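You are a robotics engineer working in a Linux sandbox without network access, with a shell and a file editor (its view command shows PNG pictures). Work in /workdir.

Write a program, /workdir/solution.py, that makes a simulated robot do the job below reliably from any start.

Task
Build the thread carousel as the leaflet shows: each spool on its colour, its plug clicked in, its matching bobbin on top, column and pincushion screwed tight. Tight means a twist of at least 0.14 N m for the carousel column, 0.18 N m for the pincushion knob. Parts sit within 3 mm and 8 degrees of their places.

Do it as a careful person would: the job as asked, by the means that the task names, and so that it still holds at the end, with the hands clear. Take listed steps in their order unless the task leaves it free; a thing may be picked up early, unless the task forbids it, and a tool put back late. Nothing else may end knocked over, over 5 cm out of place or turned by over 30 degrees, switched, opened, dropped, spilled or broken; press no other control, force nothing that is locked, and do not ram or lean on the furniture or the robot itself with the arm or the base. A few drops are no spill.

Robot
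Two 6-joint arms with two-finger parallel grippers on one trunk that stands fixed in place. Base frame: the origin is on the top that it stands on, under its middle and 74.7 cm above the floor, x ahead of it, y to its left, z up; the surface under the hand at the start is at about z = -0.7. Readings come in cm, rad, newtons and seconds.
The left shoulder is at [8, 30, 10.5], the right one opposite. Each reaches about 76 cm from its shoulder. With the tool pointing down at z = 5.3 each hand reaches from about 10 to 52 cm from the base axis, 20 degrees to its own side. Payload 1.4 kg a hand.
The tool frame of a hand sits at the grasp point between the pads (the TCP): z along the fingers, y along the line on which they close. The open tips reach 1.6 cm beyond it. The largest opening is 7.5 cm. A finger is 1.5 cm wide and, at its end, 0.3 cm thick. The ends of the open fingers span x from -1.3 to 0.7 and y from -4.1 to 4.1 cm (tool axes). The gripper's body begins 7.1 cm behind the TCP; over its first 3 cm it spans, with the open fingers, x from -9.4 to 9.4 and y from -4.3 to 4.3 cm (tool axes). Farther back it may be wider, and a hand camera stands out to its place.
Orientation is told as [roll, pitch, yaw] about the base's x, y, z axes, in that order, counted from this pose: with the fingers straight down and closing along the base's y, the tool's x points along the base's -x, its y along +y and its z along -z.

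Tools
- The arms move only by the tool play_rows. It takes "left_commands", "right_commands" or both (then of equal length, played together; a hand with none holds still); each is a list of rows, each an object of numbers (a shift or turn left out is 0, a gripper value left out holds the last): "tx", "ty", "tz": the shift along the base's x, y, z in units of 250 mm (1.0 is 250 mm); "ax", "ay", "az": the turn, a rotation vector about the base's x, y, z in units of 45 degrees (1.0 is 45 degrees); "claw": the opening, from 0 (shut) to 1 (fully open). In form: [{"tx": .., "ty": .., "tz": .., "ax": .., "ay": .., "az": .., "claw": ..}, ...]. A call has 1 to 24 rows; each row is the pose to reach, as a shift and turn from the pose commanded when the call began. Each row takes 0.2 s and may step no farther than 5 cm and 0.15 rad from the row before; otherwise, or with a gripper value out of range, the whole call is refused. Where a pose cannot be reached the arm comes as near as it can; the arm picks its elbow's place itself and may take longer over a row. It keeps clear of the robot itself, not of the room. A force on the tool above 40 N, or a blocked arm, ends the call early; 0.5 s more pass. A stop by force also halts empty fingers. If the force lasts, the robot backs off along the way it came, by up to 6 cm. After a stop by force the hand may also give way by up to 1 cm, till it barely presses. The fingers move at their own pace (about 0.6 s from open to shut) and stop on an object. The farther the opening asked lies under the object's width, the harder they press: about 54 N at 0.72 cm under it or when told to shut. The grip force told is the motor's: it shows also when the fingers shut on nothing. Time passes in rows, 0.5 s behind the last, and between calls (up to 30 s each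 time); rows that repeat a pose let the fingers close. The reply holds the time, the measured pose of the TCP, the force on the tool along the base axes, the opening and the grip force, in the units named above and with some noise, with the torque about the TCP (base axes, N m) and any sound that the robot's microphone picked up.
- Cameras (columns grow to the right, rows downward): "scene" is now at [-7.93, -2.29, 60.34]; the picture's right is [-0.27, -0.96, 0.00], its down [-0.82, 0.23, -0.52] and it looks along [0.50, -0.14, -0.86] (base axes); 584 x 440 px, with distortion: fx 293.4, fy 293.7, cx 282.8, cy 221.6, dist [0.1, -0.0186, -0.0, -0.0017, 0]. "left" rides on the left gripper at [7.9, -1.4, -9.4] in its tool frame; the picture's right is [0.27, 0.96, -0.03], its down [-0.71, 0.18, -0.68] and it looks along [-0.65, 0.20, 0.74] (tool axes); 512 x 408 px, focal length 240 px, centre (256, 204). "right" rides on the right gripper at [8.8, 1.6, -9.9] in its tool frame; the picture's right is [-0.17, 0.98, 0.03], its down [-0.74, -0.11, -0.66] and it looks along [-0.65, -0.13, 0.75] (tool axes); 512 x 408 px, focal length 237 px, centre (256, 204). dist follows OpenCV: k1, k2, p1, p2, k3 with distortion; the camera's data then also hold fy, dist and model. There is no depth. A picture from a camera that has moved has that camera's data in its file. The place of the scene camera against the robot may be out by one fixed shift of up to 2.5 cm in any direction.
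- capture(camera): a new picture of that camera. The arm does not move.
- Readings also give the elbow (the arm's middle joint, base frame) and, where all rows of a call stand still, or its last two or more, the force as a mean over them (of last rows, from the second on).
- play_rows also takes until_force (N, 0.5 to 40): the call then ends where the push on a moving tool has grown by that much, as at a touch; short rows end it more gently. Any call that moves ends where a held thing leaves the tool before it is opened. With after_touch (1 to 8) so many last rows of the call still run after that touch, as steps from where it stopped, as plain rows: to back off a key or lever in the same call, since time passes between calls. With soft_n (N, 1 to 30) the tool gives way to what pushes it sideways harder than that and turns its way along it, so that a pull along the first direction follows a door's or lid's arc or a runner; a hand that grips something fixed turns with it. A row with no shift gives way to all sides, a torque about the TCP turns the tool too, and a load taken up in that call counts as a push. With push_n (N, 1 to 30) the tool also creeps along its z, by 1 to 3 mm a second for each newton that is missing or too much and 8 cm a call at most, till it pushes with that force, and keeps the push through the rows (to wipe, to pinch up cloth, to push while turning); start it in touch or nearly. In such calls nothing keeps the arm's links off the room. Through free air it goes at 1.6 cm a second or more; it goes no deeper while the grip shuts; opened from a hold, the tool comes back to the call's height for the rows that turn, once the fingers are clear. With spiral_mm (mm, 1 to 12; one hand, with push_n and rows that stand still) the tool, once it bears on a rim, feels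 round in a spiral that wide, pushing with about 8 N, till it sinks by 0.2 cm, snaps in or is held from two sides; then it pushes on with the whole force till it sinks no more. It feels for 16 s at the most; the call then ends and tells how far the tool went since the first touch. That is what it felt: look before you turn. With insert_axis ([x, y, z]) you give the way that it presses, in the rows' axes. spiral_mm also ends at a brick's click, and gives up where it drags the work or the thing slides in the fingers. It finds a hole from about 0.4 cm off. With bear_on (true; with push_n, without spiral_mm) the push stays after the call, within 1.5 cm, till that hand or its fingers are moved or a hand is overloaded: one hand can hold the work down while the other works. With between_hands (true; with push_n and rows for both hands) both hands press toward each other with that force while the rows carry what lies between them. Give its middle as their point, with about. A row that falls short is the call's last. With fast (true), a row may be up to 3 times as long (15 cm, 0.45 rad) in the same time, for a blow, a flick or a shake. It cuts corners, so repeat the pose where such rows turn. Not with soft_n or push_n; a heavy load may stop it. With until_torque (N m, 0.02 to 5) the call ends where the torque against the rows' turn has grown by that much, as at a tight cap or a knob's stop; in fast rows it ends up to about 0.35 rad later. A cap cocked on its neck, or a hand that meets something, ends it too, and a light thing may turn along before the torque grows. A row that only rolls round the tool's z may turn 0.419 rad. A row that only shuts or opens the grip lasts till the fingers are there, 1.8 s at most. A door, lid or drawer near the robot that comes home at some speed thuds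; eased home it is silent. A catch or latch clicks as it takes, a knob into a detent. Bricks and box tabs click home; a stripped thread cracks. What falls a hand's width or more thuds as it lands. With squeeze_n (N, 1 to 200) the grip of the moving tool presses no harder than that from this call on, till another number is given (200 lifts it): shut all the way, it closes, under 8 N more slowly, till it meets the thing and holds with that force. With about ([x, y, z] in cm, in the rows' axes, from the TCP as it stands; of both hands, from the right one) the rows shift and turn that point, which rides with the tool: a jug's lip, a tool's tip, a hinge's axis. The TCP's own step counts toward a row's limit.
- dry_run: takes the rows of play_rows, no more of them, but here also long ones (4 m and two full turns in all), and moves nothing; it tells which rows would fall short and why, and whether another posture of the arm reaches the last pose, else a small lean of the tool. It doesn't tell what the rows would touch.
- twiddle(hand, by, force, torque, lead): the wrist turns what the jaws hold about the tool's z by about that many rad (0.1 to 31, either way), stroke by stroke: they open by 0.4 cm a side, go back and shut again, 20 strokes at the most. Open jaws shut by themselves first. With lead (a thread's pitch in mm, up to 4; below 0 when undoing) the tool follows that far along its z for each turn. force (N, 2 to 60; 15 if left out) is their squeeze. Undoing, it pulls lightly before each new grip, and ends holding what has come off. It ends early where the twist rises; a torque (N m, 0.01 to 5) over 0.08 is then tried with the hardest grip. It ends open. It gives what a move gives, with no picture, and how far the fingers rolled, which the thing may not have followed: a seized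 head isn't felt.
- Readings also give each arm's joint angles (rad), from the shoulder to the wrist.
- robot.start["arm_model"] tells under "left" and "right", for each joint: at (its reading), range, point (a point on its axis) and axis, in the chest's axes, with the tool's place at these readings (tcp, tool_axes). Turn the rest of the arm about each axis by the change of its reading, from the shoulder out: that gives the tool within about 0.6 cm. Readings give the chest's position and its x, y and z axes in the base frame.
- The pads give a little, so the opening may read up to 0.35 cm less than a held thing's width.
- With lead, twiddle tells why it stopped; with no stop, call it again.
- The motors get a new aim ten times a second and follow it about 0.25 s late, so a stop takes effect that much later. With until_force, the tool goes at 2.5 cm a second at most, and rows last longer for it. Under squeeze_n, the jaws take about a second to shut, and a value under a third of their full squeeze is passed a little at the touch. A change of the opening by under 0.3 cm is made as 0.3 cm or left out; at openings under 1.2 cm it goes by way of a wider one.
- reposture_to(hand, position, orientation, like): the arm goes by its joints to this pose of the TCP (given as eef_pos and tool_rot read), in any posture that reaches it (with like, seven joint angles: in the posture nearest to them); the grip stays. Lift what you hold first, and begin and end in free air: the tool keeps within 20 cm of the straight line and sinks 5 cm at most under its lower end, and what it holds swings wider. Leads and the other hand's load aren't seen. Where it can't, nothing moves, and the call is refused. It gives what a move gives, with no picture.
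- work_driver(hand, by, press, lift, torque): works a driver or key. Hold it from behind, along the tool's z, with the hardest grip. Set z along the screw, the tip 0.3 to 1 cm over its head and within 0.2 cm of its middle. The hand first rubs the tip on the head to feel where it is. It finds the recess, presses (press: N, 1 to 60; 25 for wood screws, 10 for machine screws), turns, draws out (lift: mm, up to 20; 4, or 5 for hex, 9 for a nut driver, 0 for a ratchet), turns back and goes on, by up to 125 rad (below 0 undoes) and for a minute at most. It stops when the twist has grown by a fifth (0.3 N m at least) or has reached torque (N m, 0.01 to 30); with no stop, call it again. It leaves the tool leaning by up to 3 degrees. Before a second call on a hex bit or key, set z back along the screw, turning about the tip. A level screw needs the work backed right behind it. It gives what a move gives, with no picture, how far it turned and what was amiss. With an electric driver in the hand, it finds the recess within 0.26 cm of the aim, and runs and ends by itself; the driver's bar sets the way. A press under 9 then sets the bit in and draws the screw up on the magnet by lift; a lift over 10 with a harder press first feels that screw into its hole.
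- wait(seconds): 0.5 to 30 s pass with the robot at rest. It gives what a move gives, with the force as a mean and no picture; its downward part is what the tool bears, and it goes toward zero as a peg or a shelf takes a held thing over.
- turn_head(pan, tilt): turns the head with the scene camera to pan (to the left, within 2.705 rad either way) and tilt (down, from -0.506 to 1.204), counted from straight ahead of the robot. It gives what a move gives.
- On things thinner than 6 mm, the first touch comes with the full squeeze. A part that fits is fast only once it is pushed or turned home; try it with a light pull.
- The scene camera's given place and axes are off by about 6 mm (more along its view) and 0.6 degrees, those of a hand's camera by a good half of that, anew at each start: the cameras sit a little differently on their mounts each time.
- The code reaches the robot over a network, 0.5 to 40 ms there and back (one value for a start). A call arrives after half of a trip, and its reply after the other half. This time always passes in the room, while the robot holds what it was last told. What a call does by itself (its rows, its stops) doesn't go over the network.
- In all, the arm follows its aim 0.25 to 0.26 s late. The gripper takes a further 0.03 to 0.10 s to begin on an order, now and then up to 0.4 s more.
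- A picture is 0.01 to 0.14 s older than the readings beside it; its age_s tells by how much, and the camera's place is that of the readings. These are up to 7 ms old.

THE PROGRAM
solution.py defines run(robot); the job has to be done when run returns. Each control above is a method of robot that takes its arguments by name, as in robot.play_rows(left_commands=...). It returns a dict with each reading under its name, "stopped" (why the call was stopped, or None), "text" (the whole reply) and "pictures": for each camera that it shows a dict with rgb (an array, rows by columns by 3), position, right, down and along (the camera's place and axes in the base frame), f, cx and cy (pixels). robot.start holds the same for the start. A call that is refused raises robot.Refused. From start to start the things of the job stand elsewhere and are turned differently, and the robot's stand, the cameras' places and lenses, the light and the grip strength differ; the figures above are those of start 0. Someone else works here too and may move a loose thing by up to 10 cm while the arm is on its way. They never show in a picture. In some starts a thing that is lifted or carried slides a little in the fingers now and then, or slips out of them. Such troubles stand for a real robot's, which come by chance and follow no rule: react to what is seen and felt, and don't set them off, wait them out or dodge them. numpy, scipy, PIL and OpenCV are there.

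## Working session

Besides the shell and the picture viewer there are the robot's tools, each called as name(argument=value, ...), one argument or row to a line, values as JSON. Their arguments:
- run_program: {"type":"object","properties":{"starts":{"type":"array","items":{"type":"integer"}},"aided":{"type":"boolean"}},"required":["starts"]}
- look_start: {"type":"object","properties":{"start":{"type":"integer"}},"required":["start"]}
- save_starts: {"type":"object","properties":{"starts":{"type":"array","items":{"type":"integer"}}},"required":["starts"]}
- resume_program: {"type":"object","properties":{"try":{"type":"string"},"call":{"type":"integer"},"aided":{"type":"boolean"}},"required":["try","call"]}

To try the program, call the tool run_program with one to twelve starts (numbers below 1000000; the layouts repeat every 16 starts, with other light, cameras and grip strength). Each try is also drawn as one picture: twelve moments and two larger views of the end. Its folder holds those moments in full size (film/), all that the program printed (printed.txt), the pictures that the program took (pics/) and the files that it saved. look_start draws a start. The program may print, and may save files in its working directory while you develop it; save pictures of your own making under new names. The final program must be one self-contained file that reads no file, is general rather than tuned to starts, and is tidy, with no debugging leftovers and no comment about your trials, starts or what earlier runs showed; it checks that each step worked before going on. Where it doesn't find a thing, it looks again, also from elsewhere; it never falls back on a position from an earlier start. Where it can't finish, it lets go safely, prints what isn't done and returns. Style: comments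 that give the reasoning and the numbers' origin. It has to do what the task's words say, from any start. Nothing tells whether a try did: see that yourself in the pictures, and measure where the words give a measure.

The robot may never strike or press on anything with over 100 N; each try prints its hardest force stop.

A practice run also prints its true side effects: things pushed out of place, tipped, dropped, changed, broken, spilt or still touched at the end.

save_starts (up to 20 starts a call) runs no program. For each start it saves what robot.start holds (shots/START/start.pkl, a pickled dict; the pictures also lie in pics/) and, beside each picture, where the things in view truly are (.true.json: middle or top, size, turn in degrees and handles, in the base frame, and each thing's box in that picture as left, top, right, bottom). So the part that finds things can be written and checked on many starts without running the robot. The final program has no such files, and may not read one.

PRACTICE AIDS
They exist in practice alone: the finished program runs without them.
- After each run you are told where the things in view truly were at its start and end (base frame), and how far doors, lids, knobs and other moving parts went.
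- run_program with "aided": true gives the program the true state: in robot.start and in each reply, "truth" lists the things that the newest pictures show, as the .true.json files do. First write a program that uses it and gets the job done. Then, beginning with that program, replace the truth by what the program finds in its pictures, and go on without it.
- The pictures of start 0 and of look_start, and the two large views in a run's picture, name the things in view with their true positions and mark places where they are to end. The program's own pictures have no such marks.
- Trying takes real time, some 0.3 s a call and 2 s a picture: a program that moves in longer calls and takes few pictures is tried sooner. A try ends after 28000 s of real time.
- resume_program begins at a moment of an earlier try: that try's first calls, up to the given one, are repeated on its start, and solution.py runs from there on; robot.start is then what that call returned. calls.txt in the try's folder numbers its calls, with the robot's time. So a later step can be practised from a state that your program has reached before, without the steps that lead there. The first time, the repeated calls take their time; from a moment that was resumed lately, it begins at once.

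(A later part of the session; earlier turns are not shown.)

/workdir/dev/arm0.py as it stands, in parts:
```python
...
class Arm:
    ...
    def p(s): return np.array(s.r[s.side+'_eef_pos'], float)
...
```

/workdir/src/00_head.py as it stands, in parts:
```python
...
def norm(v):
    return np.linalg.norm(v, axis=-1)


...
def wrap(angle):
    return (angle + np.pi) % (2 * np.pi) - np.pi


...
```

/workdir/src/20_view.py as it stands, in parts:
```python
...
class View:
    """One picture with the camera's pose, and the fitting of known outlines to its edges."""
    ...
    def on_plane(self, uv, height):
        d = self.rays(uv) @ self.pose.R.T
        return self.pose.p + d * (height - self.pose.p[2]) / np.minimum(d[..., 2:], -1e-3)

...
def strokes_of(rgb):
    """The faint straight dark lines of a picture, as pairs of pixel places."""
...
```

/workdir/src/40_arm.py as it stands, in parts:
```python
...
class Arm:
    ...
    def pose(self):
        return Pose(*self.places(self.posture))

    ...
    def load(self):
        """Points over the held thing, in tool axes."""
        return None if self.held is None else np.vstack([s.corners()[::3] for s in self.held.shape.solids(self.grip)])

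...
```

```bash
cd /workdir && cat src/40_arm.py dev/lib.py dev/mont.py dev/fitleaf.py
```

```text
# ---------------------------------------------------------------- an arm

class Setback(Exception):
    """A step didn't work out; the caller looks again and starts it anew."""


class Slipped(Setback):
    """What the hand held has left it."""


# Friction holds each joint this far short of its aim (rad), as the readings show after a slow move.
STICTION = np.array([0.004, 0.013, 0.010, 0.009, 0.011, 0.011])


class Arm:
    """Moves one hand by its true pose on the mat.

    The readings are off by a fixed angle in each joint (offsets, fitted to the pictures) and by some play and
    sag (residue, taken from the latest picture).
    """

    def __init__(self, rig, side):
        start = rig.robot.start
        self.rig, self.side = rig, side
        self.inward = 1 if side == 'right' else -1  # the sense of a bearing toward the other arm
        self.chain = Chain(start['arm_model'][side], np.array(start['chest position']))
        self.aim = self.reading  # rows count from the pose last commanded, which the robot doesn't tell
        self.offsets, self.residue, self.sag = np.zeros(6), Pose(), np.zeros(6)
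        self.camera = self.reading.inv @ View(start['pictures'][side]).pose
        self.shapes = {}
        self.held, self.grip = None, None  # the thing in the fingers, and its pose in tool axes

    def value(self, name):
        return self.rig.state[f'{self.side}_{name}']

    @property
    def other(self):
        return next(arm for arm in self.rig.arms if arm is not self)

    @property
    def gap(self):
        return self.value('finger_gap')

    @property
    def reading(self):
        return Pose(self.value('eef_pos'), Rotation.from_euler('xyz', self.value('tool_rot')).as_matrix() @ DOWN)

    @property
    def posture(self):
        reading = self.reading
        return self.chain.posture(reading.p, reading.R)

    @property
    def pose(self):
        return Pose(*self.places(self.posture))

    @property
    def foot(self):
        return self.rig.stand(self.chain.foot)

    def places(self, postures):
        """The hand's true place and axes at postures as read."""
        p, R = self.chain.tool(postures + self.offsets)
        return self.rig.stand(p) + self.residue.p, self.residue.R @ self.rig.stand.R @ R

    def postures(self, poses):
        """The postures, as read, at which the hand truly has these poses."""
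        back = self.rig.stand.inv
        p, R = np.array([pose.p for pose in poses]), np.array([pose.R for pose in poses])
        return self.chain.posture(back(p - self.residue.p), back.R @ self.residue.R.T @ R) - self.offsets

    def margin(self, postures):
        return np.minimum(self.chain.margin(postures), self.chain.margin(postures + self.offsets))

    def shape(self, gap=None):
        gap = round(self.gap if gap is None else gap, 1)
        if gap not in self.shapes:
            self.shapes[gap] = HandShape(gap, self.camera)
        return self.shapes[gap]

    # ---- clearance

    def limbs(self, posture=None):
        """The arm as solids, for the other one to keep clear of: its links, then its hand."""
        posture = self.posture if posture is None else posture
        shoulder, elbow, wrist, hub = self.rig.stand(self.chain.joints(posture))
        hand, hinge = Pose(*self.places(posture)), self.rig.stand.R @ self.chain.hinge(posture)
        return [Solid.rod(shoulder, elbow, 4.5), Solid.rod(elbow, wrist, 6), Solid.rod(wrist, hub, 4),
                Solid.rod(hub, hub + 6 * hinge, 3.5), Solid.rod(hub, hand((-4.4, 0, -11)), 3.5),
                Solid.rod(hand((-2, 0, -12)), hand(self.camera.p), 2.4),
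                Solid(hand @ Pose((-4, 0, -6.5)), 5.4, self.gap / 2 + 4, 4),
                Solid(hand @ Pose((-1.7, 0, -0.5)), 2.4, self.gap / 2 + 1, 2.1)]

    def clearance(self, postures, solids, gap=None, load=None):
        """How near the hand, its wrist and its load come to the solids and to the arm's own upper link."""
        balls = self.shape(gap).balls
        if load is not None:
            balls = np.vstack([balls, np.c_[load, np.zeros(len(load))]])
        p, R = self.places(postures)
        joints = self.rig.stand(self.chain.joints(postures))
        motor = joints[:, 3] + 5.5 * self.chain.hinge(postures) @ self.rig.stand.R.T
        forearm = [joints[:, 1] * share + joints[:, 2] * (1 - share) for share in (0, 0.3, 0.65, 1)]
        points = np.concatenate([p[:, None] + balls[:, :3] @ R.transpose(0, 2, 1), np.stack([motor] + forearm, 1)], 1)
        radii = np.r_[balls[:, 3], 4, 4, 5, 6, 6]
        link = unit(joints[:, 1] - joints[:, 0])[:, None]
        hand = points[:, :-4] - joints[:, :1]
        along = np.clip((hand * link).sum(2), 0, self.chain.lengths[0])[..., None]
        nearest = (norm(hand - along * link) - radii[:-4]).min(1) - 3.2
        for solid in solids:
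            rows = np.minimum(solid.distance(p - 7 * R[:, :, 2]) - 15, solid.distance(joints[:, 2]) - 32) < nearest
            if rows.any():
                nearest[rows] = np.minimum(nearest[rows], (solid.distance(points[rows]) - radii).min(1))
        return nearest

    def load(self):
        """Points over the held thing, in tool axes."""
        return None if self.held is None else np.vstack([s.corners()[::3] for s in self.held.shape.solids(self.grip)])

    # ---- moving

    def rows(self, postures):
        p, R = self.chain.tool(np.array(postures))
        moves = np.c_[(p - self.aim.p) / 25, turn_of(R @ self.aim.R.T) / (45 * DEG)]
        return [dict(zip(('tx', 'ty', 'tz', 'ax', 'ay', 'az'), move)) for move in moves.tolist()]

    def play(self, postures, gap=None, **options):
        """Commands postures, one a row. The robot counts anew from where a move was cut short."""
        for first in range(0, len(postures), 24):
            batch = postures[first:first + 24]
            rows = self.rows(batch)
            if gap is not None:
                rows = [dict(row, claw=float(np.clip(gap / WIDEST, 0, 1))) for row in rows]
            reply = self.rig.call('play_rows', **{f'{self.side}_commands': rows}, **options)
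            trouble = reply['stopped'] or next((reply[key] for key in reply if 'out of reach' in key), None)
            self.aim = self.reading if trouble else Pose(*self.chain.tool(batch[-1]))
            if self.held is not None and self.gap < 0.15:
                raise Slipped(f'the {self.held} slipped out')
            if trouble:
                raise Setback(f'the {self.side} arm stopped: {trouble}')

    def paced(self, stops, pace=1.0):
        """Postures along straight lines in joint space, no farther apart than a row may step (5 cm, 0.15 rad)."""
        postures = []
        for a, b in zip(stops, stops[1:]):
            p, R = self.chain.tool(np.linspace(a, b, 13))
            angle = norm(turn_of(R[1:] @ R[:-1].transpose(0, 2, 1))).max()
            count = int(12 * max(norm(np.diff(p, axis=0)).max() / 4.5, angle / 0.14) / pace) + 1
            postures += list(np.linspace(a, b, count + 1)[1:])
        return np.array(postures)

    @property
    def aimed(self):
        return self.chain.posture(self.aim.p, self.aim.R)

    def routes(self, start, goal):
        """Ways to try, as postures to pass: straight, lifted from the shoulder, by the rest posture, then by chance."""
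        def lifted(posture, by):
            return posture - by * np.eye(6)[1]

        def drawn_in(posture, roll):
            return np.r_[posture[0], self.rest[1:5], roll]

        yield []
        for by in (0.12, 0.25, 0.4, 0.6):
            yield [lifted((start + goal) / 2, by)]
            yield [lifted(start, by), lifted(goal, by)]
        yield [drawn_in(start, start[5]), drawn_in(goal, goal[5])]
        chance = np.random.default_rng(0)
        for wide in np.linspace(0.15, 0.7, 120):
            yield [lifted(end, wide / 2) + wide * chance.normal(size=6) * [0.5, 0.5, 0.7, 0.7, 0.7, 1] for end in (start, goal)]

    def travel(self, goal, gap=None):
        """Takes the arm to a posture by a way that keeps 2 cm from everything, or what its two ends allow."""
        start, load, solids = self.aimed, self.load(), self.rig.obstacles() + self.other.limbs()
        if self.other.held is not None:
            solids += self.other.held.shape.solids(self.other.pose @ self.other.grip)
        wide = max(self.gap, gap or 0)
        ends = self.clearance(np.array([start, goal]), solids, wide, load)
        best = (-FAR, None)
        for stops in self.routes(start, goal):
            stops = [start, *(np.clip(stop, self.chain.low + 0.05, self.chain.high - 0.05) for stop in stops), goal]
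            way = self.paced(stops, 0.4)
            gone = np.cumsum(norm(np.diff(self.chain.tool(np.vstack([start, way]))[0], axis=0)))
            wanted = np.minimum(2.0, np.minimum(ends[0] + 0.15 * gone, ends[1] + 0.15 * (gone[-1] - gone)) - 0.3)
            spare = (self.clearance(way, solids, wide, load) - wanted).min()
            if spare > max(best[0], -1.0) and self.can_do(way[np.linspace(0, len(way) - 1, min(len(way), 24)).astype(int)]):
                best = (spare, stops)
            if best[0] >= 0:
                break
        if best[1] is None:
            raise Setback(f'the {self.side} arm finds no free way')
        way = self.paced(best[1])
        before = way[-2] if len(way) > 1 else start
        self.play([*way[:-1], goal + 0.3 * (before - goal), goal], gap)  # the last step is split, to come in gently

    def can_do(self, postures):
        """Asks the robot, which knows its own body better than the solids here."""
        try:
            reply = self.rig.robot.dry_run(**{f'{self.side}_commands': self.rows(postures)})
        except self.rig.robot.Refused:
            return False
        return not any('fall short' in key for key in reply)

    @property
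    def rest(self):
        """Drawn back and raised, the hand over the arm's own part of the mat."""
        return np.array([0.15 * self.inward, -2.25, 2.0, -0.25, 0, 0])

    def line(self, goal, step=1.5, start=None):
        """Postures along the straight line to a pose."""
        start = start or self.pose
        count = int(max(norm(goal.p - start.p) / step, start.angle_to(goal) / 0.09)) + 1
        postures = self.postures([start.toward(goal, (k + 1) / count) for k in range(count)])
        return np.clip(postures, self.chain.low, self.chain.high - 0.025)

    def glide(self, goal, step=1.5, gap=None):
        """Moves straight to a pose, each joint aimed ahead by what its friction holds it back."""
        postures = self.line(goal, step)
        lead = 0.8 * STICTION * np.tanh(np.diff(np.vstack([self.posture, postures]), axis=0) / 0.002)
        self.play(self.paced([self.aimed, *(postures + self.sag + lead)]), gap)

    @staticmethod
    def shiver(count, first=1.7, last=0.0):
        """Aims that swing to and fro by a little more than friction holds. Dying away, they leave each joint in the
        middle of its dead band, some 0.3 mm from the aim instead of 3. Neighbouring joints swing against each other,
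        which keeps the fingertips nearly still."""
        size = np.linspace(first, last, count) * (-1.0) ** np.arange(count)
        return np.outer(size, STICTION * [1, 1, -1, 1, -1, 1])

    def settle(self, goal):
        """Brings the hand exactly to a nearby pose in free air."""
        postures = self.line(goal)
        aim = postures[-1] + self.sag
        self.play(self.paced([self.aimed, *(postures[:-1] + self.sag), *(aim + self.shiver(8))]))
        self.sag += 0.6 * np.clip(postures[-1] - self.posture, -0.02, 0.02)

    def fingers(self, gap, squeeze=None):
        self.play([self.aimed], gap, **({'squeeze_n': squeeze} if squeeze else {}))

    # ---- seeing

    def look(self):
        """Takes a picture, and from the mat's lines in it learns where the hand truly is."""
        return self.anchor(View(self.rig.robot.capture(camera=self.side)['pictures'][self.side]))

    def anchor(self, view):
        expected = self.pose
        view.pose = expected @ self.camera
        seen = pose_on_grid(view)
        if seen is not None:
            # All squares look alike. The right one is told at the wrist, which the joints' errors move least.
            miss = (seen @ self.camera.inv)(-self.chain.hand) - expected(-self.chain.hand)
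            cells = np.round(miss / CELL) * [CELL, CELL, 0]
            if not self.rig.calibrated or (norm(miss - cells) < 1.2 and seen.angle_to(view.pose) < 4 * DEG):
                view.pose, view.anchored = seen.shifted(-cells), True
                self.is_at(view.pose @ self.camera.inv)
        view.hand, view.posture = view.pose @ self.camera.inv, self.posture
        view.sight = np.minimum(view.sight, self.shape().sight(view))
        return view

    def is_at(self, pose):
        self.residue = Pose()
        model = self.pose
        self.residue = Pose(pose.p - model.p, pose.R @ model.R.T)

    def find_camera(self, views):
        """The camera sits some mm from where its data say; the open fingers in its pictures tell where."""
        fingers = Wire([chain(side, 0.15) for side in pair(FINGER_OUTLINE, self.gap)])
        for view in views:
            view.pose = self.camera
        guesses = [Pose(self.camera.axis * k) for k in np.arange(-1.2, 1.3, 0.3)]
        shifts = lattice(1.2, 0.06, *self.camera.R.T[:2])
        pose = max((view.search(fingers, guesses, shifts, blur=2)[0] for view in views), key=lambda r: r[0])[1]
        pose = fit(views, fingers, pose, [0.4] * 3 + [0.003] * 3, Pose(), reaches=(5, 3, 2, 1.5, 1.5))
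        self.camera, self.shapes = pose.inv @ self.camera, {}

import glob,pickle,json,time,sys,os
for _f in sorted(glob.glob('/workdir/src/*.py')): exec(compile(open(_f).read(),_f,'exec'))
np.set_printoptions(precision=2,suppress=True,linewidth=200)
def rpy(a): return Rotation.from_euler('xyz', a).as_matrix() @ DOWN
def crop(v,P,half,items=(),size=240,label='',g=.75):
    u,w=v.project(np.array(P,float)); h=half/v.grain(np.array(P,float)); k=-size/2/h; M=np.array([[k,0,size/2-k*u],[0,k,size/2-k*w]])
    im=cv2.warpAffine(v.rgb[...,::-1],M,(size,size),flags=cv2.INTER_CUBIC); im=(255*(im/255.)**g).astype(np.uint8)
    for it in items:
        for q in v.trace(it[0],it[1])[1]:
            x,y=np.round(M@np.r_[q,1]).astype(int)
            if 0<=x<size and 0<=y<size: im[y,x]=it[2] if len(it)>2 else (0,0,255)
    cv2.putText(im,str(label),(3,12),0,.42,(0,255,255),1); return im
def sheet(ims,c=8,o='/workdir/tmp/m.png'):
    ims=list(ims); c=min(c,len(ims))
    while len(ims)%c: ims.append(ims[0]*0)
    cv2.imwrite(o,np.vstack([np.hstack(ims[i:i+c]) for i in range(0,len(ims),c)]))
def last(k=-1): return sorted(glob.glob('/workdir/runs/*'),key=lambda s:int(os.path.basename(s).split('_')[0]))[k]
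#!/usr/bin/env python3
import sys,cv2,numpy as np,argparse
ap=argparse.ArgumentParser(); ap.add_argument('f',nargs='+'); ap.add_argument('-s',type=float,default=1); ap.add_argument('-c',type=int,default=3)
ap.add_argument('-r',action='store_true'); ap.add_argument('-o',default='/workdir/tmp/m.png'); ap.add_argument('--crop',type=int,nargs=4); ap.add_argument('-g',type=float,default=1)
a=ap.parse_args(); ims=[]
for f in a.f:
    im=cv2.imread(f)
    if a.crop: im=im[a.crop[1]:a.crop[3],a.crop[0]:a.crop[2]]
    if a.r: im=im[::-1,::-1]
    if a.g!=1: im=(255*(im/255.)**a.g).astype(np.uint8)
    im=cv2.resize(im,None,fx=a.s,fy=a.s,interpolation=cv2.INTER_CUBIC if a.s>=1 else cv2.INTER_AREA)
    cv2.putText(im,f.split('/')[-1][:-4],(3,14),0,.45,(0,255,255),1); ims.append(im)
h=max(i.shape[0] for i in ims); w=max(i.shape[1] for i in ims); c=min(a.c,len(ims)); n=-(-len(ims)//c)
o=np.zeros((n*h,c*w,3),np.uint8)
for k,i in enumerate(ims): o[k//c*h:k//c*h+i.shape[0],k%c*w:k%c*w+i.shape[1]]=i
cv2.imwrite(a.o,o)
exec(open('/workdir/dev/lib.py').read())
ims=[]
for s in (10,14,7,4):
    d=pickle.load(open(f'/workdir/shots/{s}/start.pkl','rb')); v=View(d['pictures']['scene'])
    z=json.load(open(f'/workdir/shots/{s}/pics/000_scene.true.json'))['things'][0]['foot_top_z'][0]
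    def card(W,H): return Wire([chain([(0,-W/2,0),(0,W/2,0),(0,W/2,H),(0,-W/2,H),(0,-W/2,0)],1.)])
    best=(0,)
    for W in (42,):
      for H in (28,29.7,31.5):
        for lean in (10,14,18,22):
            r=v.search(card(W,H),[Pose((56,0,z+.2),turn(EZ*a*DEG)@turn(EY*lean*DEG)) for a in range(-14,15,2)],lattice(14,.6),blur=2)[0]
            P=fit([v],card(W,H),r[1],[3,3,.3,.01,.1,.1],reaches=(5,4,3,2,2)); sc=v.scores(card(W,H),P)[0]
            if sc>best[0]: best=(sc,W,H,P)
    sc,W,H,P=best; print(s,sc,W,H,P.p-z*EZ,Rotation.from_matrix(P.R).as_euler('ZYX',True))
    im=v.rgb[...,::-1].copy()
    for q in v.trace(card(W,H),P)[1]: cv2.circle(im,tuple(np.round(q).astype(int)),0,(0,0,255))
    ims.append(cv2.resize(im[:220,170:420],None,fx=1.9,fy=1.9))
sheet(ims)
```

View /workdir/start0/pics/000_scene.png

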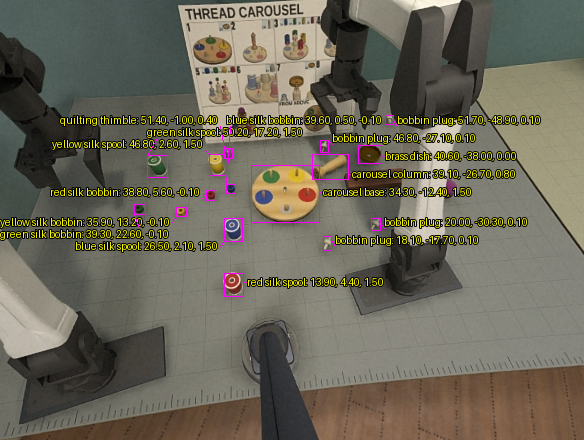

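```bash
cd /workdir && cat solution.py && cat shots/0/pics/000_scene.true.json | head -c 5000 && ls runs/006_start10 runs/005_start10/pics | head -60
```

```text
import numpy as np, cv2, time, pickle, json
from scipy.spatial.transform import Rotation as Rot
DOWN = np.diag([-1.0, 1.0, -1.0])
EX, EY, EZ = np.eye(3)
def rv(v): return Rot.from_rotvec(v).as_matrix()
def logr(R): return Rot.from_matrix(R).as_rotvec()
def rpy(a): return Rot.from_euler('xyz', a).as_matrix() @ DOWN
def unit(v):
    v=np.asarray(v,float); return v/np.linalg.norm(v)
def wrap(a): return (a+np.pi)%(2*np.pi)-np.pi
class Kin:
    def __init__(s, m, chest):
        use=[0,1,3,4,5,6]
        s.q0=np.array(m['at'])[use]; s.lim=np.array(m['range'])[use]
        s.pt=np.array(m['point'])[use]+chest; s.ax=np.array([unit(m['axis'][i]) for i in use])
        s.tcp=np.array(m['tcp'])+chest; s.R0=Rot.from_matrix(np.array(m['tool_axes']).T).as_matrix()
        s.foot=s.pt[0,:2]
        z=s.R0[:,2]; W=s.pt[5]+z*((s.pt[4]-s.pt[5])@z); s.hand=s.R0.T@(s.tcp-W)
        er=unit(np.r_[W[:2]-s.foot,0]); n=np.cross(EZ,er)
        pl=lambda p: complex((p[:2]-s.foot)@er[:2],p[2])
        s.sh=pl(s.pt[1]); s.L1=abs(pl(s.pt[2])-s.sh); s.L2=abs(pl(s.pt[3])-pl(s.pt[2])); s.L3=abs(pl(W)-pl(s.pt[3]))
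        s.sign=np.sign([s.ax[0]@EZ,s.ax[1]@n,s.ax[2]@n,s.ax[3]@n,s.ax[4]@er,s.ax[5]@z])
        s.g0=s.geo(s.tcp,s.R0)[0]
    def fk(s,q,full=False):
        R=np.eye(3); t=np.zeros(3); P=[];A=[]
        for i in range(6):
            P.append(R@s.pt[i]+t); A.append(R@s.ax[i])
            Q=rv(s.ax[i]*(q[i]-s.q0[i])); t=t+R@(s.pt[i]-Q@s.pt[i]); R=R@Q
        if full: return R@s.tcp+t,R@s.R0,np.array(P),np.array(A)
        return R@s.tcp+t,R@s.R0
    def geo(s,p,R):
        z=R[:,2]; W=p-R@s.hand; d=W[:2]-s.foot; a=np.arctan2(d[1],d[0])
        er=np.array([np.cos(a),np.sin(a),0]); n=np.array([-er[1],er[0],0])
        pitch=np.arctan2(-z@er,-z[2]); side=np.arcsin(np.clip(z@n,-1,1))
        e=er*np.cos(pitch)-EZ*np.sin(pitch)
        roll=np.arctan2(R[:,1]@e,-R[:,0]@e)
        w=complex(np.hypot(*d),W[2])+s.L3*complex(np.sin(pitch),np.cos(pitch))-s.sh
        c=(abs(w)**2-s.L1**2-s.L2**2)/(2*s.L1*s.L2)
        bend=np.arccos(np.clip(c,-1,1))
        up=-np.angle(w)-np.arctan2(s.L2*np.sin(bend),s.L1+s.L2*np.cos(bend))
        return np.array([a,up,bend,pitch-up-bend,side,roll]),c
    def ik(s,p,R):
        g,c=s.geo(np.asarray(p,float),R); q=s.q0+s.sign*(g-s.g0)
        m=min((q-s.lim[:,0]).min(),(s.lim[:,1]-q).min(),(1-c)*5)
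        return q,m
np.set_printoptions(precision=3,suppress=True,linewidth=200)
LOG=[]
def tool(a,pitch=0,side=0,roll=0):
    return rv(EZ*a)@rv(EY*pitch)@rv(EX*side)@DOWN@rv(EZ*roll)
class Arm:
    def __init__(s, robot, side):
        s.robot, s.side = robot, side
        s.r = robot.start
        s.k=Kin(s.r['arm_model'][side],np.array(s.r['chest position']))
        s.cp, s.cR = s.p.copy(), s.R.copy()
    @property
    def p(s): return np.array(s.r[s.side+'_eef_pos'], float)
    @property
    def R(s): return rpy(s.r[s.side+'_tool_rot'])
    @property
    def q(s): return np.array(s.r[s.side+'_joint angles'])[[0,1,3,4,5,6]]
    @property
    def F(s): return np.array(s.r[s.side+'_ft_force'])
    @property
    def M(s): return np.array(s.r[s.side+'_moment'])
    @property
    def gap(s): return s.r[s.side+'_finger_gap']
    def az(s,p): return np.arctan2(p[1]-s.k.foot[1],p[0]-s.k.foot[0])
    def play(s,poses,claw=None,**kw):
        for i in range(0,len(poses),24):
            rows=[]
            for p,R in poses[i:i+24]:
                t=(p-s.cp)/25; a=logr(R@s.cR.T)/(np.pi/4)
                row=dict(tx=t[0], ty=t[1], tz=t[2], ax=a[0], ay=a[1], az=a[2])
                if claw is not None: row['claw']=claw
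                rows.append({k: float(v) for k, v in row.items()})
            s.r=s.robot.play_rows(**{s.side+'_commands': rows}, **kw)
            s.cp,s.cR=p,R
            ex={k:v for k,v in s.r.items() if k not in s.robot.start and 'joints allow' not in k}
            if ex: print('EXTRA',ex)
            if s.r['stopped'] or any('out of reach' in k for k in ex):
                print('STOP',s.r['stopped']); s.cp,s.cR=s.p,s.R; break
        LOG.append(('move',s.side,s.cp,s.cR,{k:v for k,v in s.r.items() if k!='text'}))
        return s.r
    def line(s,p=None,R=None,step=4.,ast=.14,hold=0,**kw):
        p = s.cp if p is None else np.array(p, float); R = s.cR if R is None else R
        d = p - s.cp; w = logr(R @ s.cR.T)
        n = int(max(1, np.ceil(np.linalg.norm(d)/step), np.ceil(np.linalg.norm(w)/ast)))
        return s.play([(s.cp+d*min(i,n)/n,rv(w*min(i,n)/n)@s.cR) for i in range(1,n+1+hold)],**kw)
    def go(s,p,R,**kw):
        def co(p,R):
            g=s.k.geo(p,R)[0]; W=p-R@s.k.hand
            return np.array([g[0],g[1]+g[2]+g[3],g[4],g[5],np.hypot(*(W[:2]-s.k.foot)),p[2]])
        def po(c):
            R=tool(*c[:4]); p=np.r_[s.k.foot+c[4]*np.array([np.cos(c[0]),np.sin(c[0])]),0]+R@s.k.hand; p[2]=c[5]; return p,R
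        a,b=co(s.cp,s.cR),co(np.array(p,float),R)
        for n in range(1,100):
            P=[po(a+(b-a)*i/n) for i in range(n+1)]
            if all(np.linalg.norm(P[i+1][0]-P[i][0])<4.5 and np.linalg.norm(logr(P[i+1][1]@P[i][1].T))<.13 for i in range(n)): break
        m=min(s.k.ik(*x)[1] for x in P[1:])
        if m<0: print('margin',m,p)
        return s.play(P[1:],**kw)
    def snap(s,tag=''):
        c=s.robot.capture(camera=s.side)
        LOG.append(('pic',s.side,tag,c['pictures'][s.side],{k:v for k,v in s.r.items() if k!='text'},c.get('truth')))
        return c
def save(): pickle.dump(LOG,open('log.pkl','wb'))
def run(robot):
    L=Arm(robot,'left'); R=Arm(robot,'right')
    L.go([28,15,12],tool(-.6)); R.go([28,-45,12],tool(-.6))
    for g in (1,.66,.4,.24,0):
        for A in (L,R):
            A.line(claw=g,hold=2); A.snap('finger'); print(g,A.gap,A.r[A.side+'_gripper_force'])
    R.line(claw=.4); L.line(claw=1)
    L.go([26,13,24],tool(-.8,-1.1,-.45,0.3))
    for roll in (0.8,-.8,-2,1.6):
        R.go([32,-6,12],tool(.75,0,0,roll)); L.r=R.r; L.snap('other')
    L.go([30,30,12],tool(0))
    R.go([28,-8,8],tool(.78))
    rng=np.random.default_rng(0)
    w=np.array([6,13,11,4,4,7])*1e-3
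    R.snap('dither')
    for amp,n in ((1.5,6),(2,8),(2.5,12)):
        for i in range(5):
            p=np.array([28,-8,8])+rng.uniform(-.5,.5,3); q=R.k.ik(p,tool(.78))[0]
            R.line(p,tool(.78)); e0=R.p-p; e1=(q-R.k.ik(R.p,R.R)[0])*1000//1
            R.play([R.k.fk(q+w*amp*(-1)**j*(1-j/n)) for j in range(n+1)])
            print(amp,n,e0,e1,R.p-p,(q-R.k.ik(R.p,R.R)[0])*1000//1); R.snap('dither')
    q0=R.k.ik(R.cp,R.cR)[0]
    for j in range(6):
        o=[]
        for d in (40,30,20,10,0,-40,-30,-20,-10,0):
            q=q0.copy(); q[j]+=d*1e-3; R.play([R.k.fk(q)])
            _,_,P,A=R.k.fk(q,True); tau=A[j]@(np.cross((R.p-P[j])/100,R.F)+R.M)
            o.append(f'{d}:{(R.k.ik(R.p,R.R)[0]-q0)[j]*1000:.1f}({tau:.2f})')
            if d==0: R.snap(f'j{j}')
        print(j,*o)
    R.go([30,-30,8],tool(0))
    t=time.time()
    for z in (1,8):
      for a in (0,1.2):
        for pitch in (-.5,0,.4):
            o=[]
            for roll in (0,.8,1.5,-1.5):
                T=tool(a,pitch,0,roll); rows=[]
                for r in range(28,4,-1):
                    p=np.array([6+r*np.cos(a),-30+r*np.sin(a),z]); tt=(p-R.cp)/25; aa=logr(T@R.cR.T)/(np.pi/4)
                    rows.append(dict(zip(('tx','ty','tz','ax','ay','az'),map(float,np.r_[tt,aa]))))
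                x=robot.dry_run(right_commands=rows); m=x.get('right hand would fall short')
                import re
                o.append((29-int(re.findall(r'\d+',m)[0]),m.split(':')[1][9:24]) if m else x['text'][:40])
            print(z,a,pitch,o)
    print(time.time()-t,m)
    save()
{"time_s": 0.0, "things": [{"name": "carousel base", "centre": [34.3, -12.4, 1.5], "size": [16.8, 16.8, 4.4], "yaw": -102.0, "tilt": 0, "foot_top_z": [-0.7, 3.7], "box": [251, 165, 319, 222]}, {"name": "red silk spool", "centre": [13.9, 4.4, 1.5], "size": [3.3, 3.3, 4.5], "yaw": -87.0, "tilt": 0, "foot_top_z": [-0.7, 3.8], "box": [224, 273, 243, 296]}, {"name": "red silk bobbin", "centre": [38.8, 5.6, -0.1], "size": [2.1, 2.1, 1.2], "yaw": 90.0, "tilt": 0, "foot_top_z": [-0.7, 0.5], "box": [206, 190, 215, 200]}, {"name": "yellow silk spool", "centre": [46.8, 2.6, 1.5], "size": [3.3, 3.3, 4.5], "yaw": 5.0, "tilt": 0, "foot_top_z": [-0.7, 3.8], "box": [209, 154, 225, 175]}, {"name": "yellow silk bobbin", "centre": [35.9, 13.2, -0.1], "size": [2.1, 2.1, 1.2], "yaw": -75.0, "tilt": 0, "foot_top_z": [-0.7, 0.5], "box": [176, 207, 186, 216]}, {"name": "green silk spool", "centre": [50.2, 17.2, 1.5], "size": [3.3, 3.3, 4.5], "yaw": 178.0, "tilt": 0, "foot_top_z": [-0.7, 3.8], "box": [147, 155, 167, 177]}, {"name": "green silk bobbin", "centre": [39.3, 22.6, -0.1], "size": [2.1, 2.1, 1.2], "yaw": 83.0, "tilt": 0, "foot_top_z": [-0.7, 0.5], "box": [134, 204, 145, 214]}, {"name": "blue silk spool", "centre": [26.5, 2.1, 1.5], "size": [3.3, 3.3, 4.5], "yaw": -72.0, "tilt": 0, "foot_top_z": [-0.7, 3.8], "box": [224, 218, 242, 241]}, {"name": "blue silk bobbin", "centre": [39.6, 0.5, -0.1], "size": [2.1, 2.1, 1.2], "yaw": -71.0, "tilt": 0, "foot_top_z": [-0.7, 0.5], "box": [226, 184, 235, 193]},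 {"name": "quilting thimble", "centre": [51.4, -1.0, 0.4], "size": [2.0, 2.0, 2.2], "yaw": -148.0, "tilt": 0, "foot_top_z": [-0.7, 1.4], "box": [224, 148, 232, 158]}, {"name": "brass dish", "centre": [40.6, -38.0, 0.0], "size": [5.8, 5.8, 1.4], "yaw": -169.0, "tilt": 0, "foot_top_z": [-0.7, 0.7], "box": [358, 145, 381, 163]}, {"name": "bobbin plug", "centre": [46.8, -27.1, 0.1], "size": [1.8, 1.8, 3.7], "yaw": -158.0, "tilt": 96, "foot_top_z": [-1.1, 1.4], "box": [320, 140, 328, 152]}, {"name": "bobbin plug", "centre": [18.1, -17.7, 0.1], "size": [1.8, 1.8, 3.7], "yaw": -97.0, "tilt": 96, "foot_top_z": [-1.1, 1.4], "box": [323, 236, 331, 250]}, {"name": "bobbin plug", "centre": [20.0, -30.3, 0.1], "size": [1.8, 1.8, 3.7], "yaw": -177.0, "tilt": 96, "foot_top_z": [-1.1, 1.4], "box": [371, 218, 380, 230]}, {"name": "bobbin plug", "centre": [51.7, -48.9, 0.1], "size": [1.8, 1.8, 3.7], "yaw": -72.0, "tilt": 96, "foot_top_z": [-1.1, 1.4], "box": [385, 115, 393, 124]}, {"name": "carousel column", "centre": [39.1, -26.7, 0.8], "size": [3.2, 3.2, 10.3], "yaw": -71.0, "tilt": 91, "foot_top_z": [-0.8, 2.5], "box": [312, 154, 348, 179]}]}runs/005_start10/pics:
000_left.json
000_left.png
000_right.json
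000_right.png
000_scene.json
000_scene.png
003_right.json
003_right.png
007_right.json
007_right.png
011_right.json
011_right.png
014_right.json
014_right.png
020_right.json
020_right.png
024_right.json
024_right.png
028_right.json
028_right.png
031_right.json
031_right.png
037_right.json
037_right.png
041_right.json
041_right.png
044_right.json
044_right.png
048_right.json
048_right.png
051_right.json
051_right.png
055_right.json
055_right.png
058_right.json
058_right.png
061_right.json
061_right.png
067_right.json
067_right.png
071_right.json
071_right.png
075_right.json
075_right.png
078_right.json
078_right.png
084_right.json
084_right.png
088_right.json
088_right.png
092_right.json
092_right.png
095_right.json
095_right.png
101_right.json
101_right.png
105_right.json
105_right.png
109_right.json
```

```bash
cd /workdir && python3 dev/mont.py $(for s in 1 2 3 5 6 7 8 9 11 12 13 15; do echo shots/$s/pics/000_scene.png; done) -s 0.82 -c 4
```

```text
(no output)
```

View /workdir/tmp/m.png

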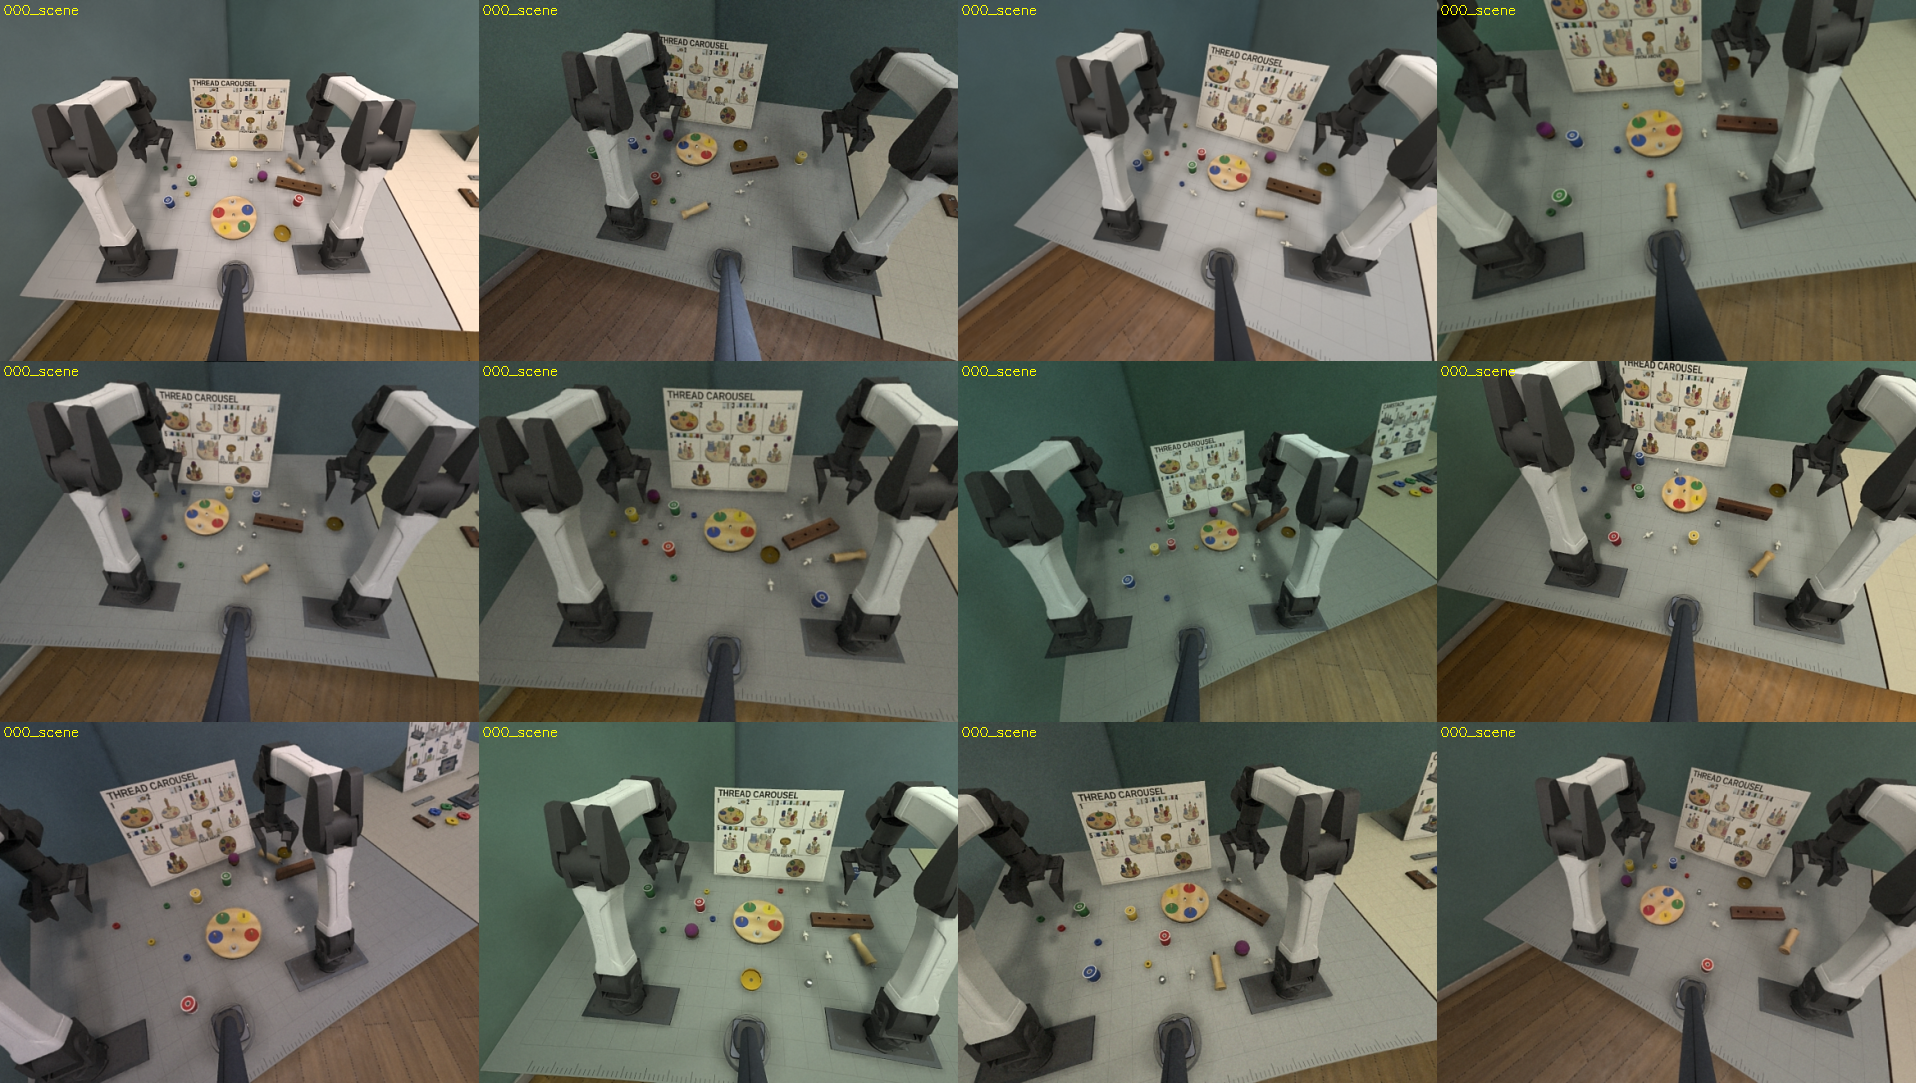

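```bash
cd /workdir && cat > dev/t_yaw.py <<'E'
exec(open('/workdir/dev/lib.py').read())
def mat_yaw(view):
    s=strokes_of(view.rgb); P=view.on_plane(s,0); keep=norm(P[:,0,:2]-view.pose.p[:2])<2.0*view.pose.p[2]
    s,P=s[keep],P[keep]; d=P[:,1]-P[:,0]; a=np.arctan2(d[:,1],d[:,0]); w=norm(s[:,0]-s[:,1])
    g=np.arange(-45,45,.2)*DEG
    h=(np.exp(-.5*(wrap(4*(a-g[:,None]))/4/(2*DEG))**2)*w).sum(1)
    return round(g[h.argmax()]/DEG,1),len(s),round(h.max()/w.sum(),2)
for s in sorted(map(int,os.listdir('/workdir/shots')),key=lambda s:(s%16,s)):
    d=pickle.load(open(f'/workdir/shots/{s}/start.pkl','rb'))
    print(s%16,s,*[mat_yaw(View(d['pictures'][k])) for k in ('scene','left','right')],d['head pan, tilt'],round(d['pictures']['scene']['f']))
E
python3 dev/t_yaw.py | sed 's/np.float64//g'
```

```text
0 0 ((-8.6), 97, (0.35)) ((-7.2), 60, (0.96)) ((-15.8), 95, (0.62)) [-0.276, 1.028] 293
0 16 ((-33.0), 101, (0.57)) ((-7.8), 66, (0.93)) ((-15.8), 74, (0.64)) [-0.291, 1.124] 237
0 32 ((-33.8), 131, (0.45)) ((-7.4), 78, (0.92)) ((-15.8), 80, (0.68)) [-0.323, 1.157] 260
0 48 ((-33.4), 87, (0.37)) ((-7.6), 65, (0.9)) ((-16.2), 80, (0.65)) [-0.41, 0.998] 255
1 1 ((-5.8), 123, (0.47)) ((-3.0), 73, (0.93)) ((-4.2), 85, (0.84)) [-0.038, 0.925] 220
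1 17 ((-29.6), 122, (0.4)) ((-3.2), 88, (0.89)) ((-4.6), 84, (0.83)) [-0.213, 1.126] 274
1 33 ((-2.4), 45, (0.15)) ((-3.2), 73, (0.94)) ((-4.4), 114, (0.78)) [0.038, 0.949] 228
2 2 ((-27.6), 60, (0.49)) ((-5.0), 92, (0.75)) ((-4.0), 92, (0.81)) [0.178, 1.018] 235
3 3 ((-9.2), 151, (0.38)) ((-13.0), 86, (0.69)) ((-7.6), 74, (0.74)) [0.192, 1.04] 221
4 4 ((-2.6), 97, (0.48)) ((-8.8), 83, (0.88)) ((-2.8), 75, (0.89)) [0.047, 0.986] 281
4 2004 ((-25.8), 56, (0.39)) ((-8.8), 74, (0.82)) ((-2.8), 86, (0.88)) [-0.122, 1.093] 254
5 5 ((-30.2), 92, (0.31)) ((-3.2), 72, (0.89)) ((-3.2), 99, (0.88)) [-0.236, 1.103] 292
6 6 ((-22.6), 68, (0.37)) ((-2.0), 80, (0.85)) ((7.2), 83, (0.7)) [0.099, 1.059] 234
7 7 ((-6.2), 33, (0.18)) ((-3.2), 88, (0.73)) ((0.6), 86, (0.66)) [0.03, 0.977] 283
8 8 ((-8.4), 53, (0.58)) ((18.0), 74, (0.86)) ((15.8), 88, (0.66)) [-0.073, 0.909] 214
9 9 ((-25.4), 73, (0.34)) ((-2.2), 72, (0.92)) ((1.6), 96, (0.89)) [0.185, 1.096] 241
10 10 ((-5.6), 93, (0.44)) ((-5.6), 85, (0.85)) ((-7.6), 95, (0.75)) [0.0, 1.004] 250
11 11 ((-17.8), 85, (0.36)) ((10.6), 75, (0.92)) ((12.2), 73, (0.62)) [-0.38, 0.97] 268
11 27 ((7.2), 242, (0.54)) ((10.6), 76, (0.86)) ((12.2), 78, (0.68)) [-0.321, 1.096] 304
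11 43 ((-17.0), 95, (0.56)) ((10.4), 68, (0.89)) ((12.4), 80, (0.65)) [-0.401, 1.049] 230
11 1003 ((-17.0), 93, (0.4)) ((10.4), 71, (0.9)) ((12.4), 92, (0.65)) [-0.152, 1.093] 267
12 12 ((1.8), 86, (0.51)) ((2.0), 88, (0.89)) ((3.0), 87, (0.83)) [0.115, 0.902] 266
13 13 ((-1.0), 42, (0.3)) ((-0.4), 78, (0.91)) ((0.0), 89, (0.88)) [-0.222, 0.925] 259
14 14 ((-10.6), 138, (0.59)) ((-7.8), 72, (0.72)) ((-8.2), 78, (0.91)) [-0.007, 0.991] 272
15 15 ((-37.4), 75, (0.43)) ((-13.6), 100, (0.73)) ((-14.8), 85, (0.63)) [0.22, 0.998] 223
15 999999 ((-13.4), 135, (0.56)) ((-14.0), 85, (0.7)) ((-14.6), 96, (0.67)) [0.108, 1.035] 273
```

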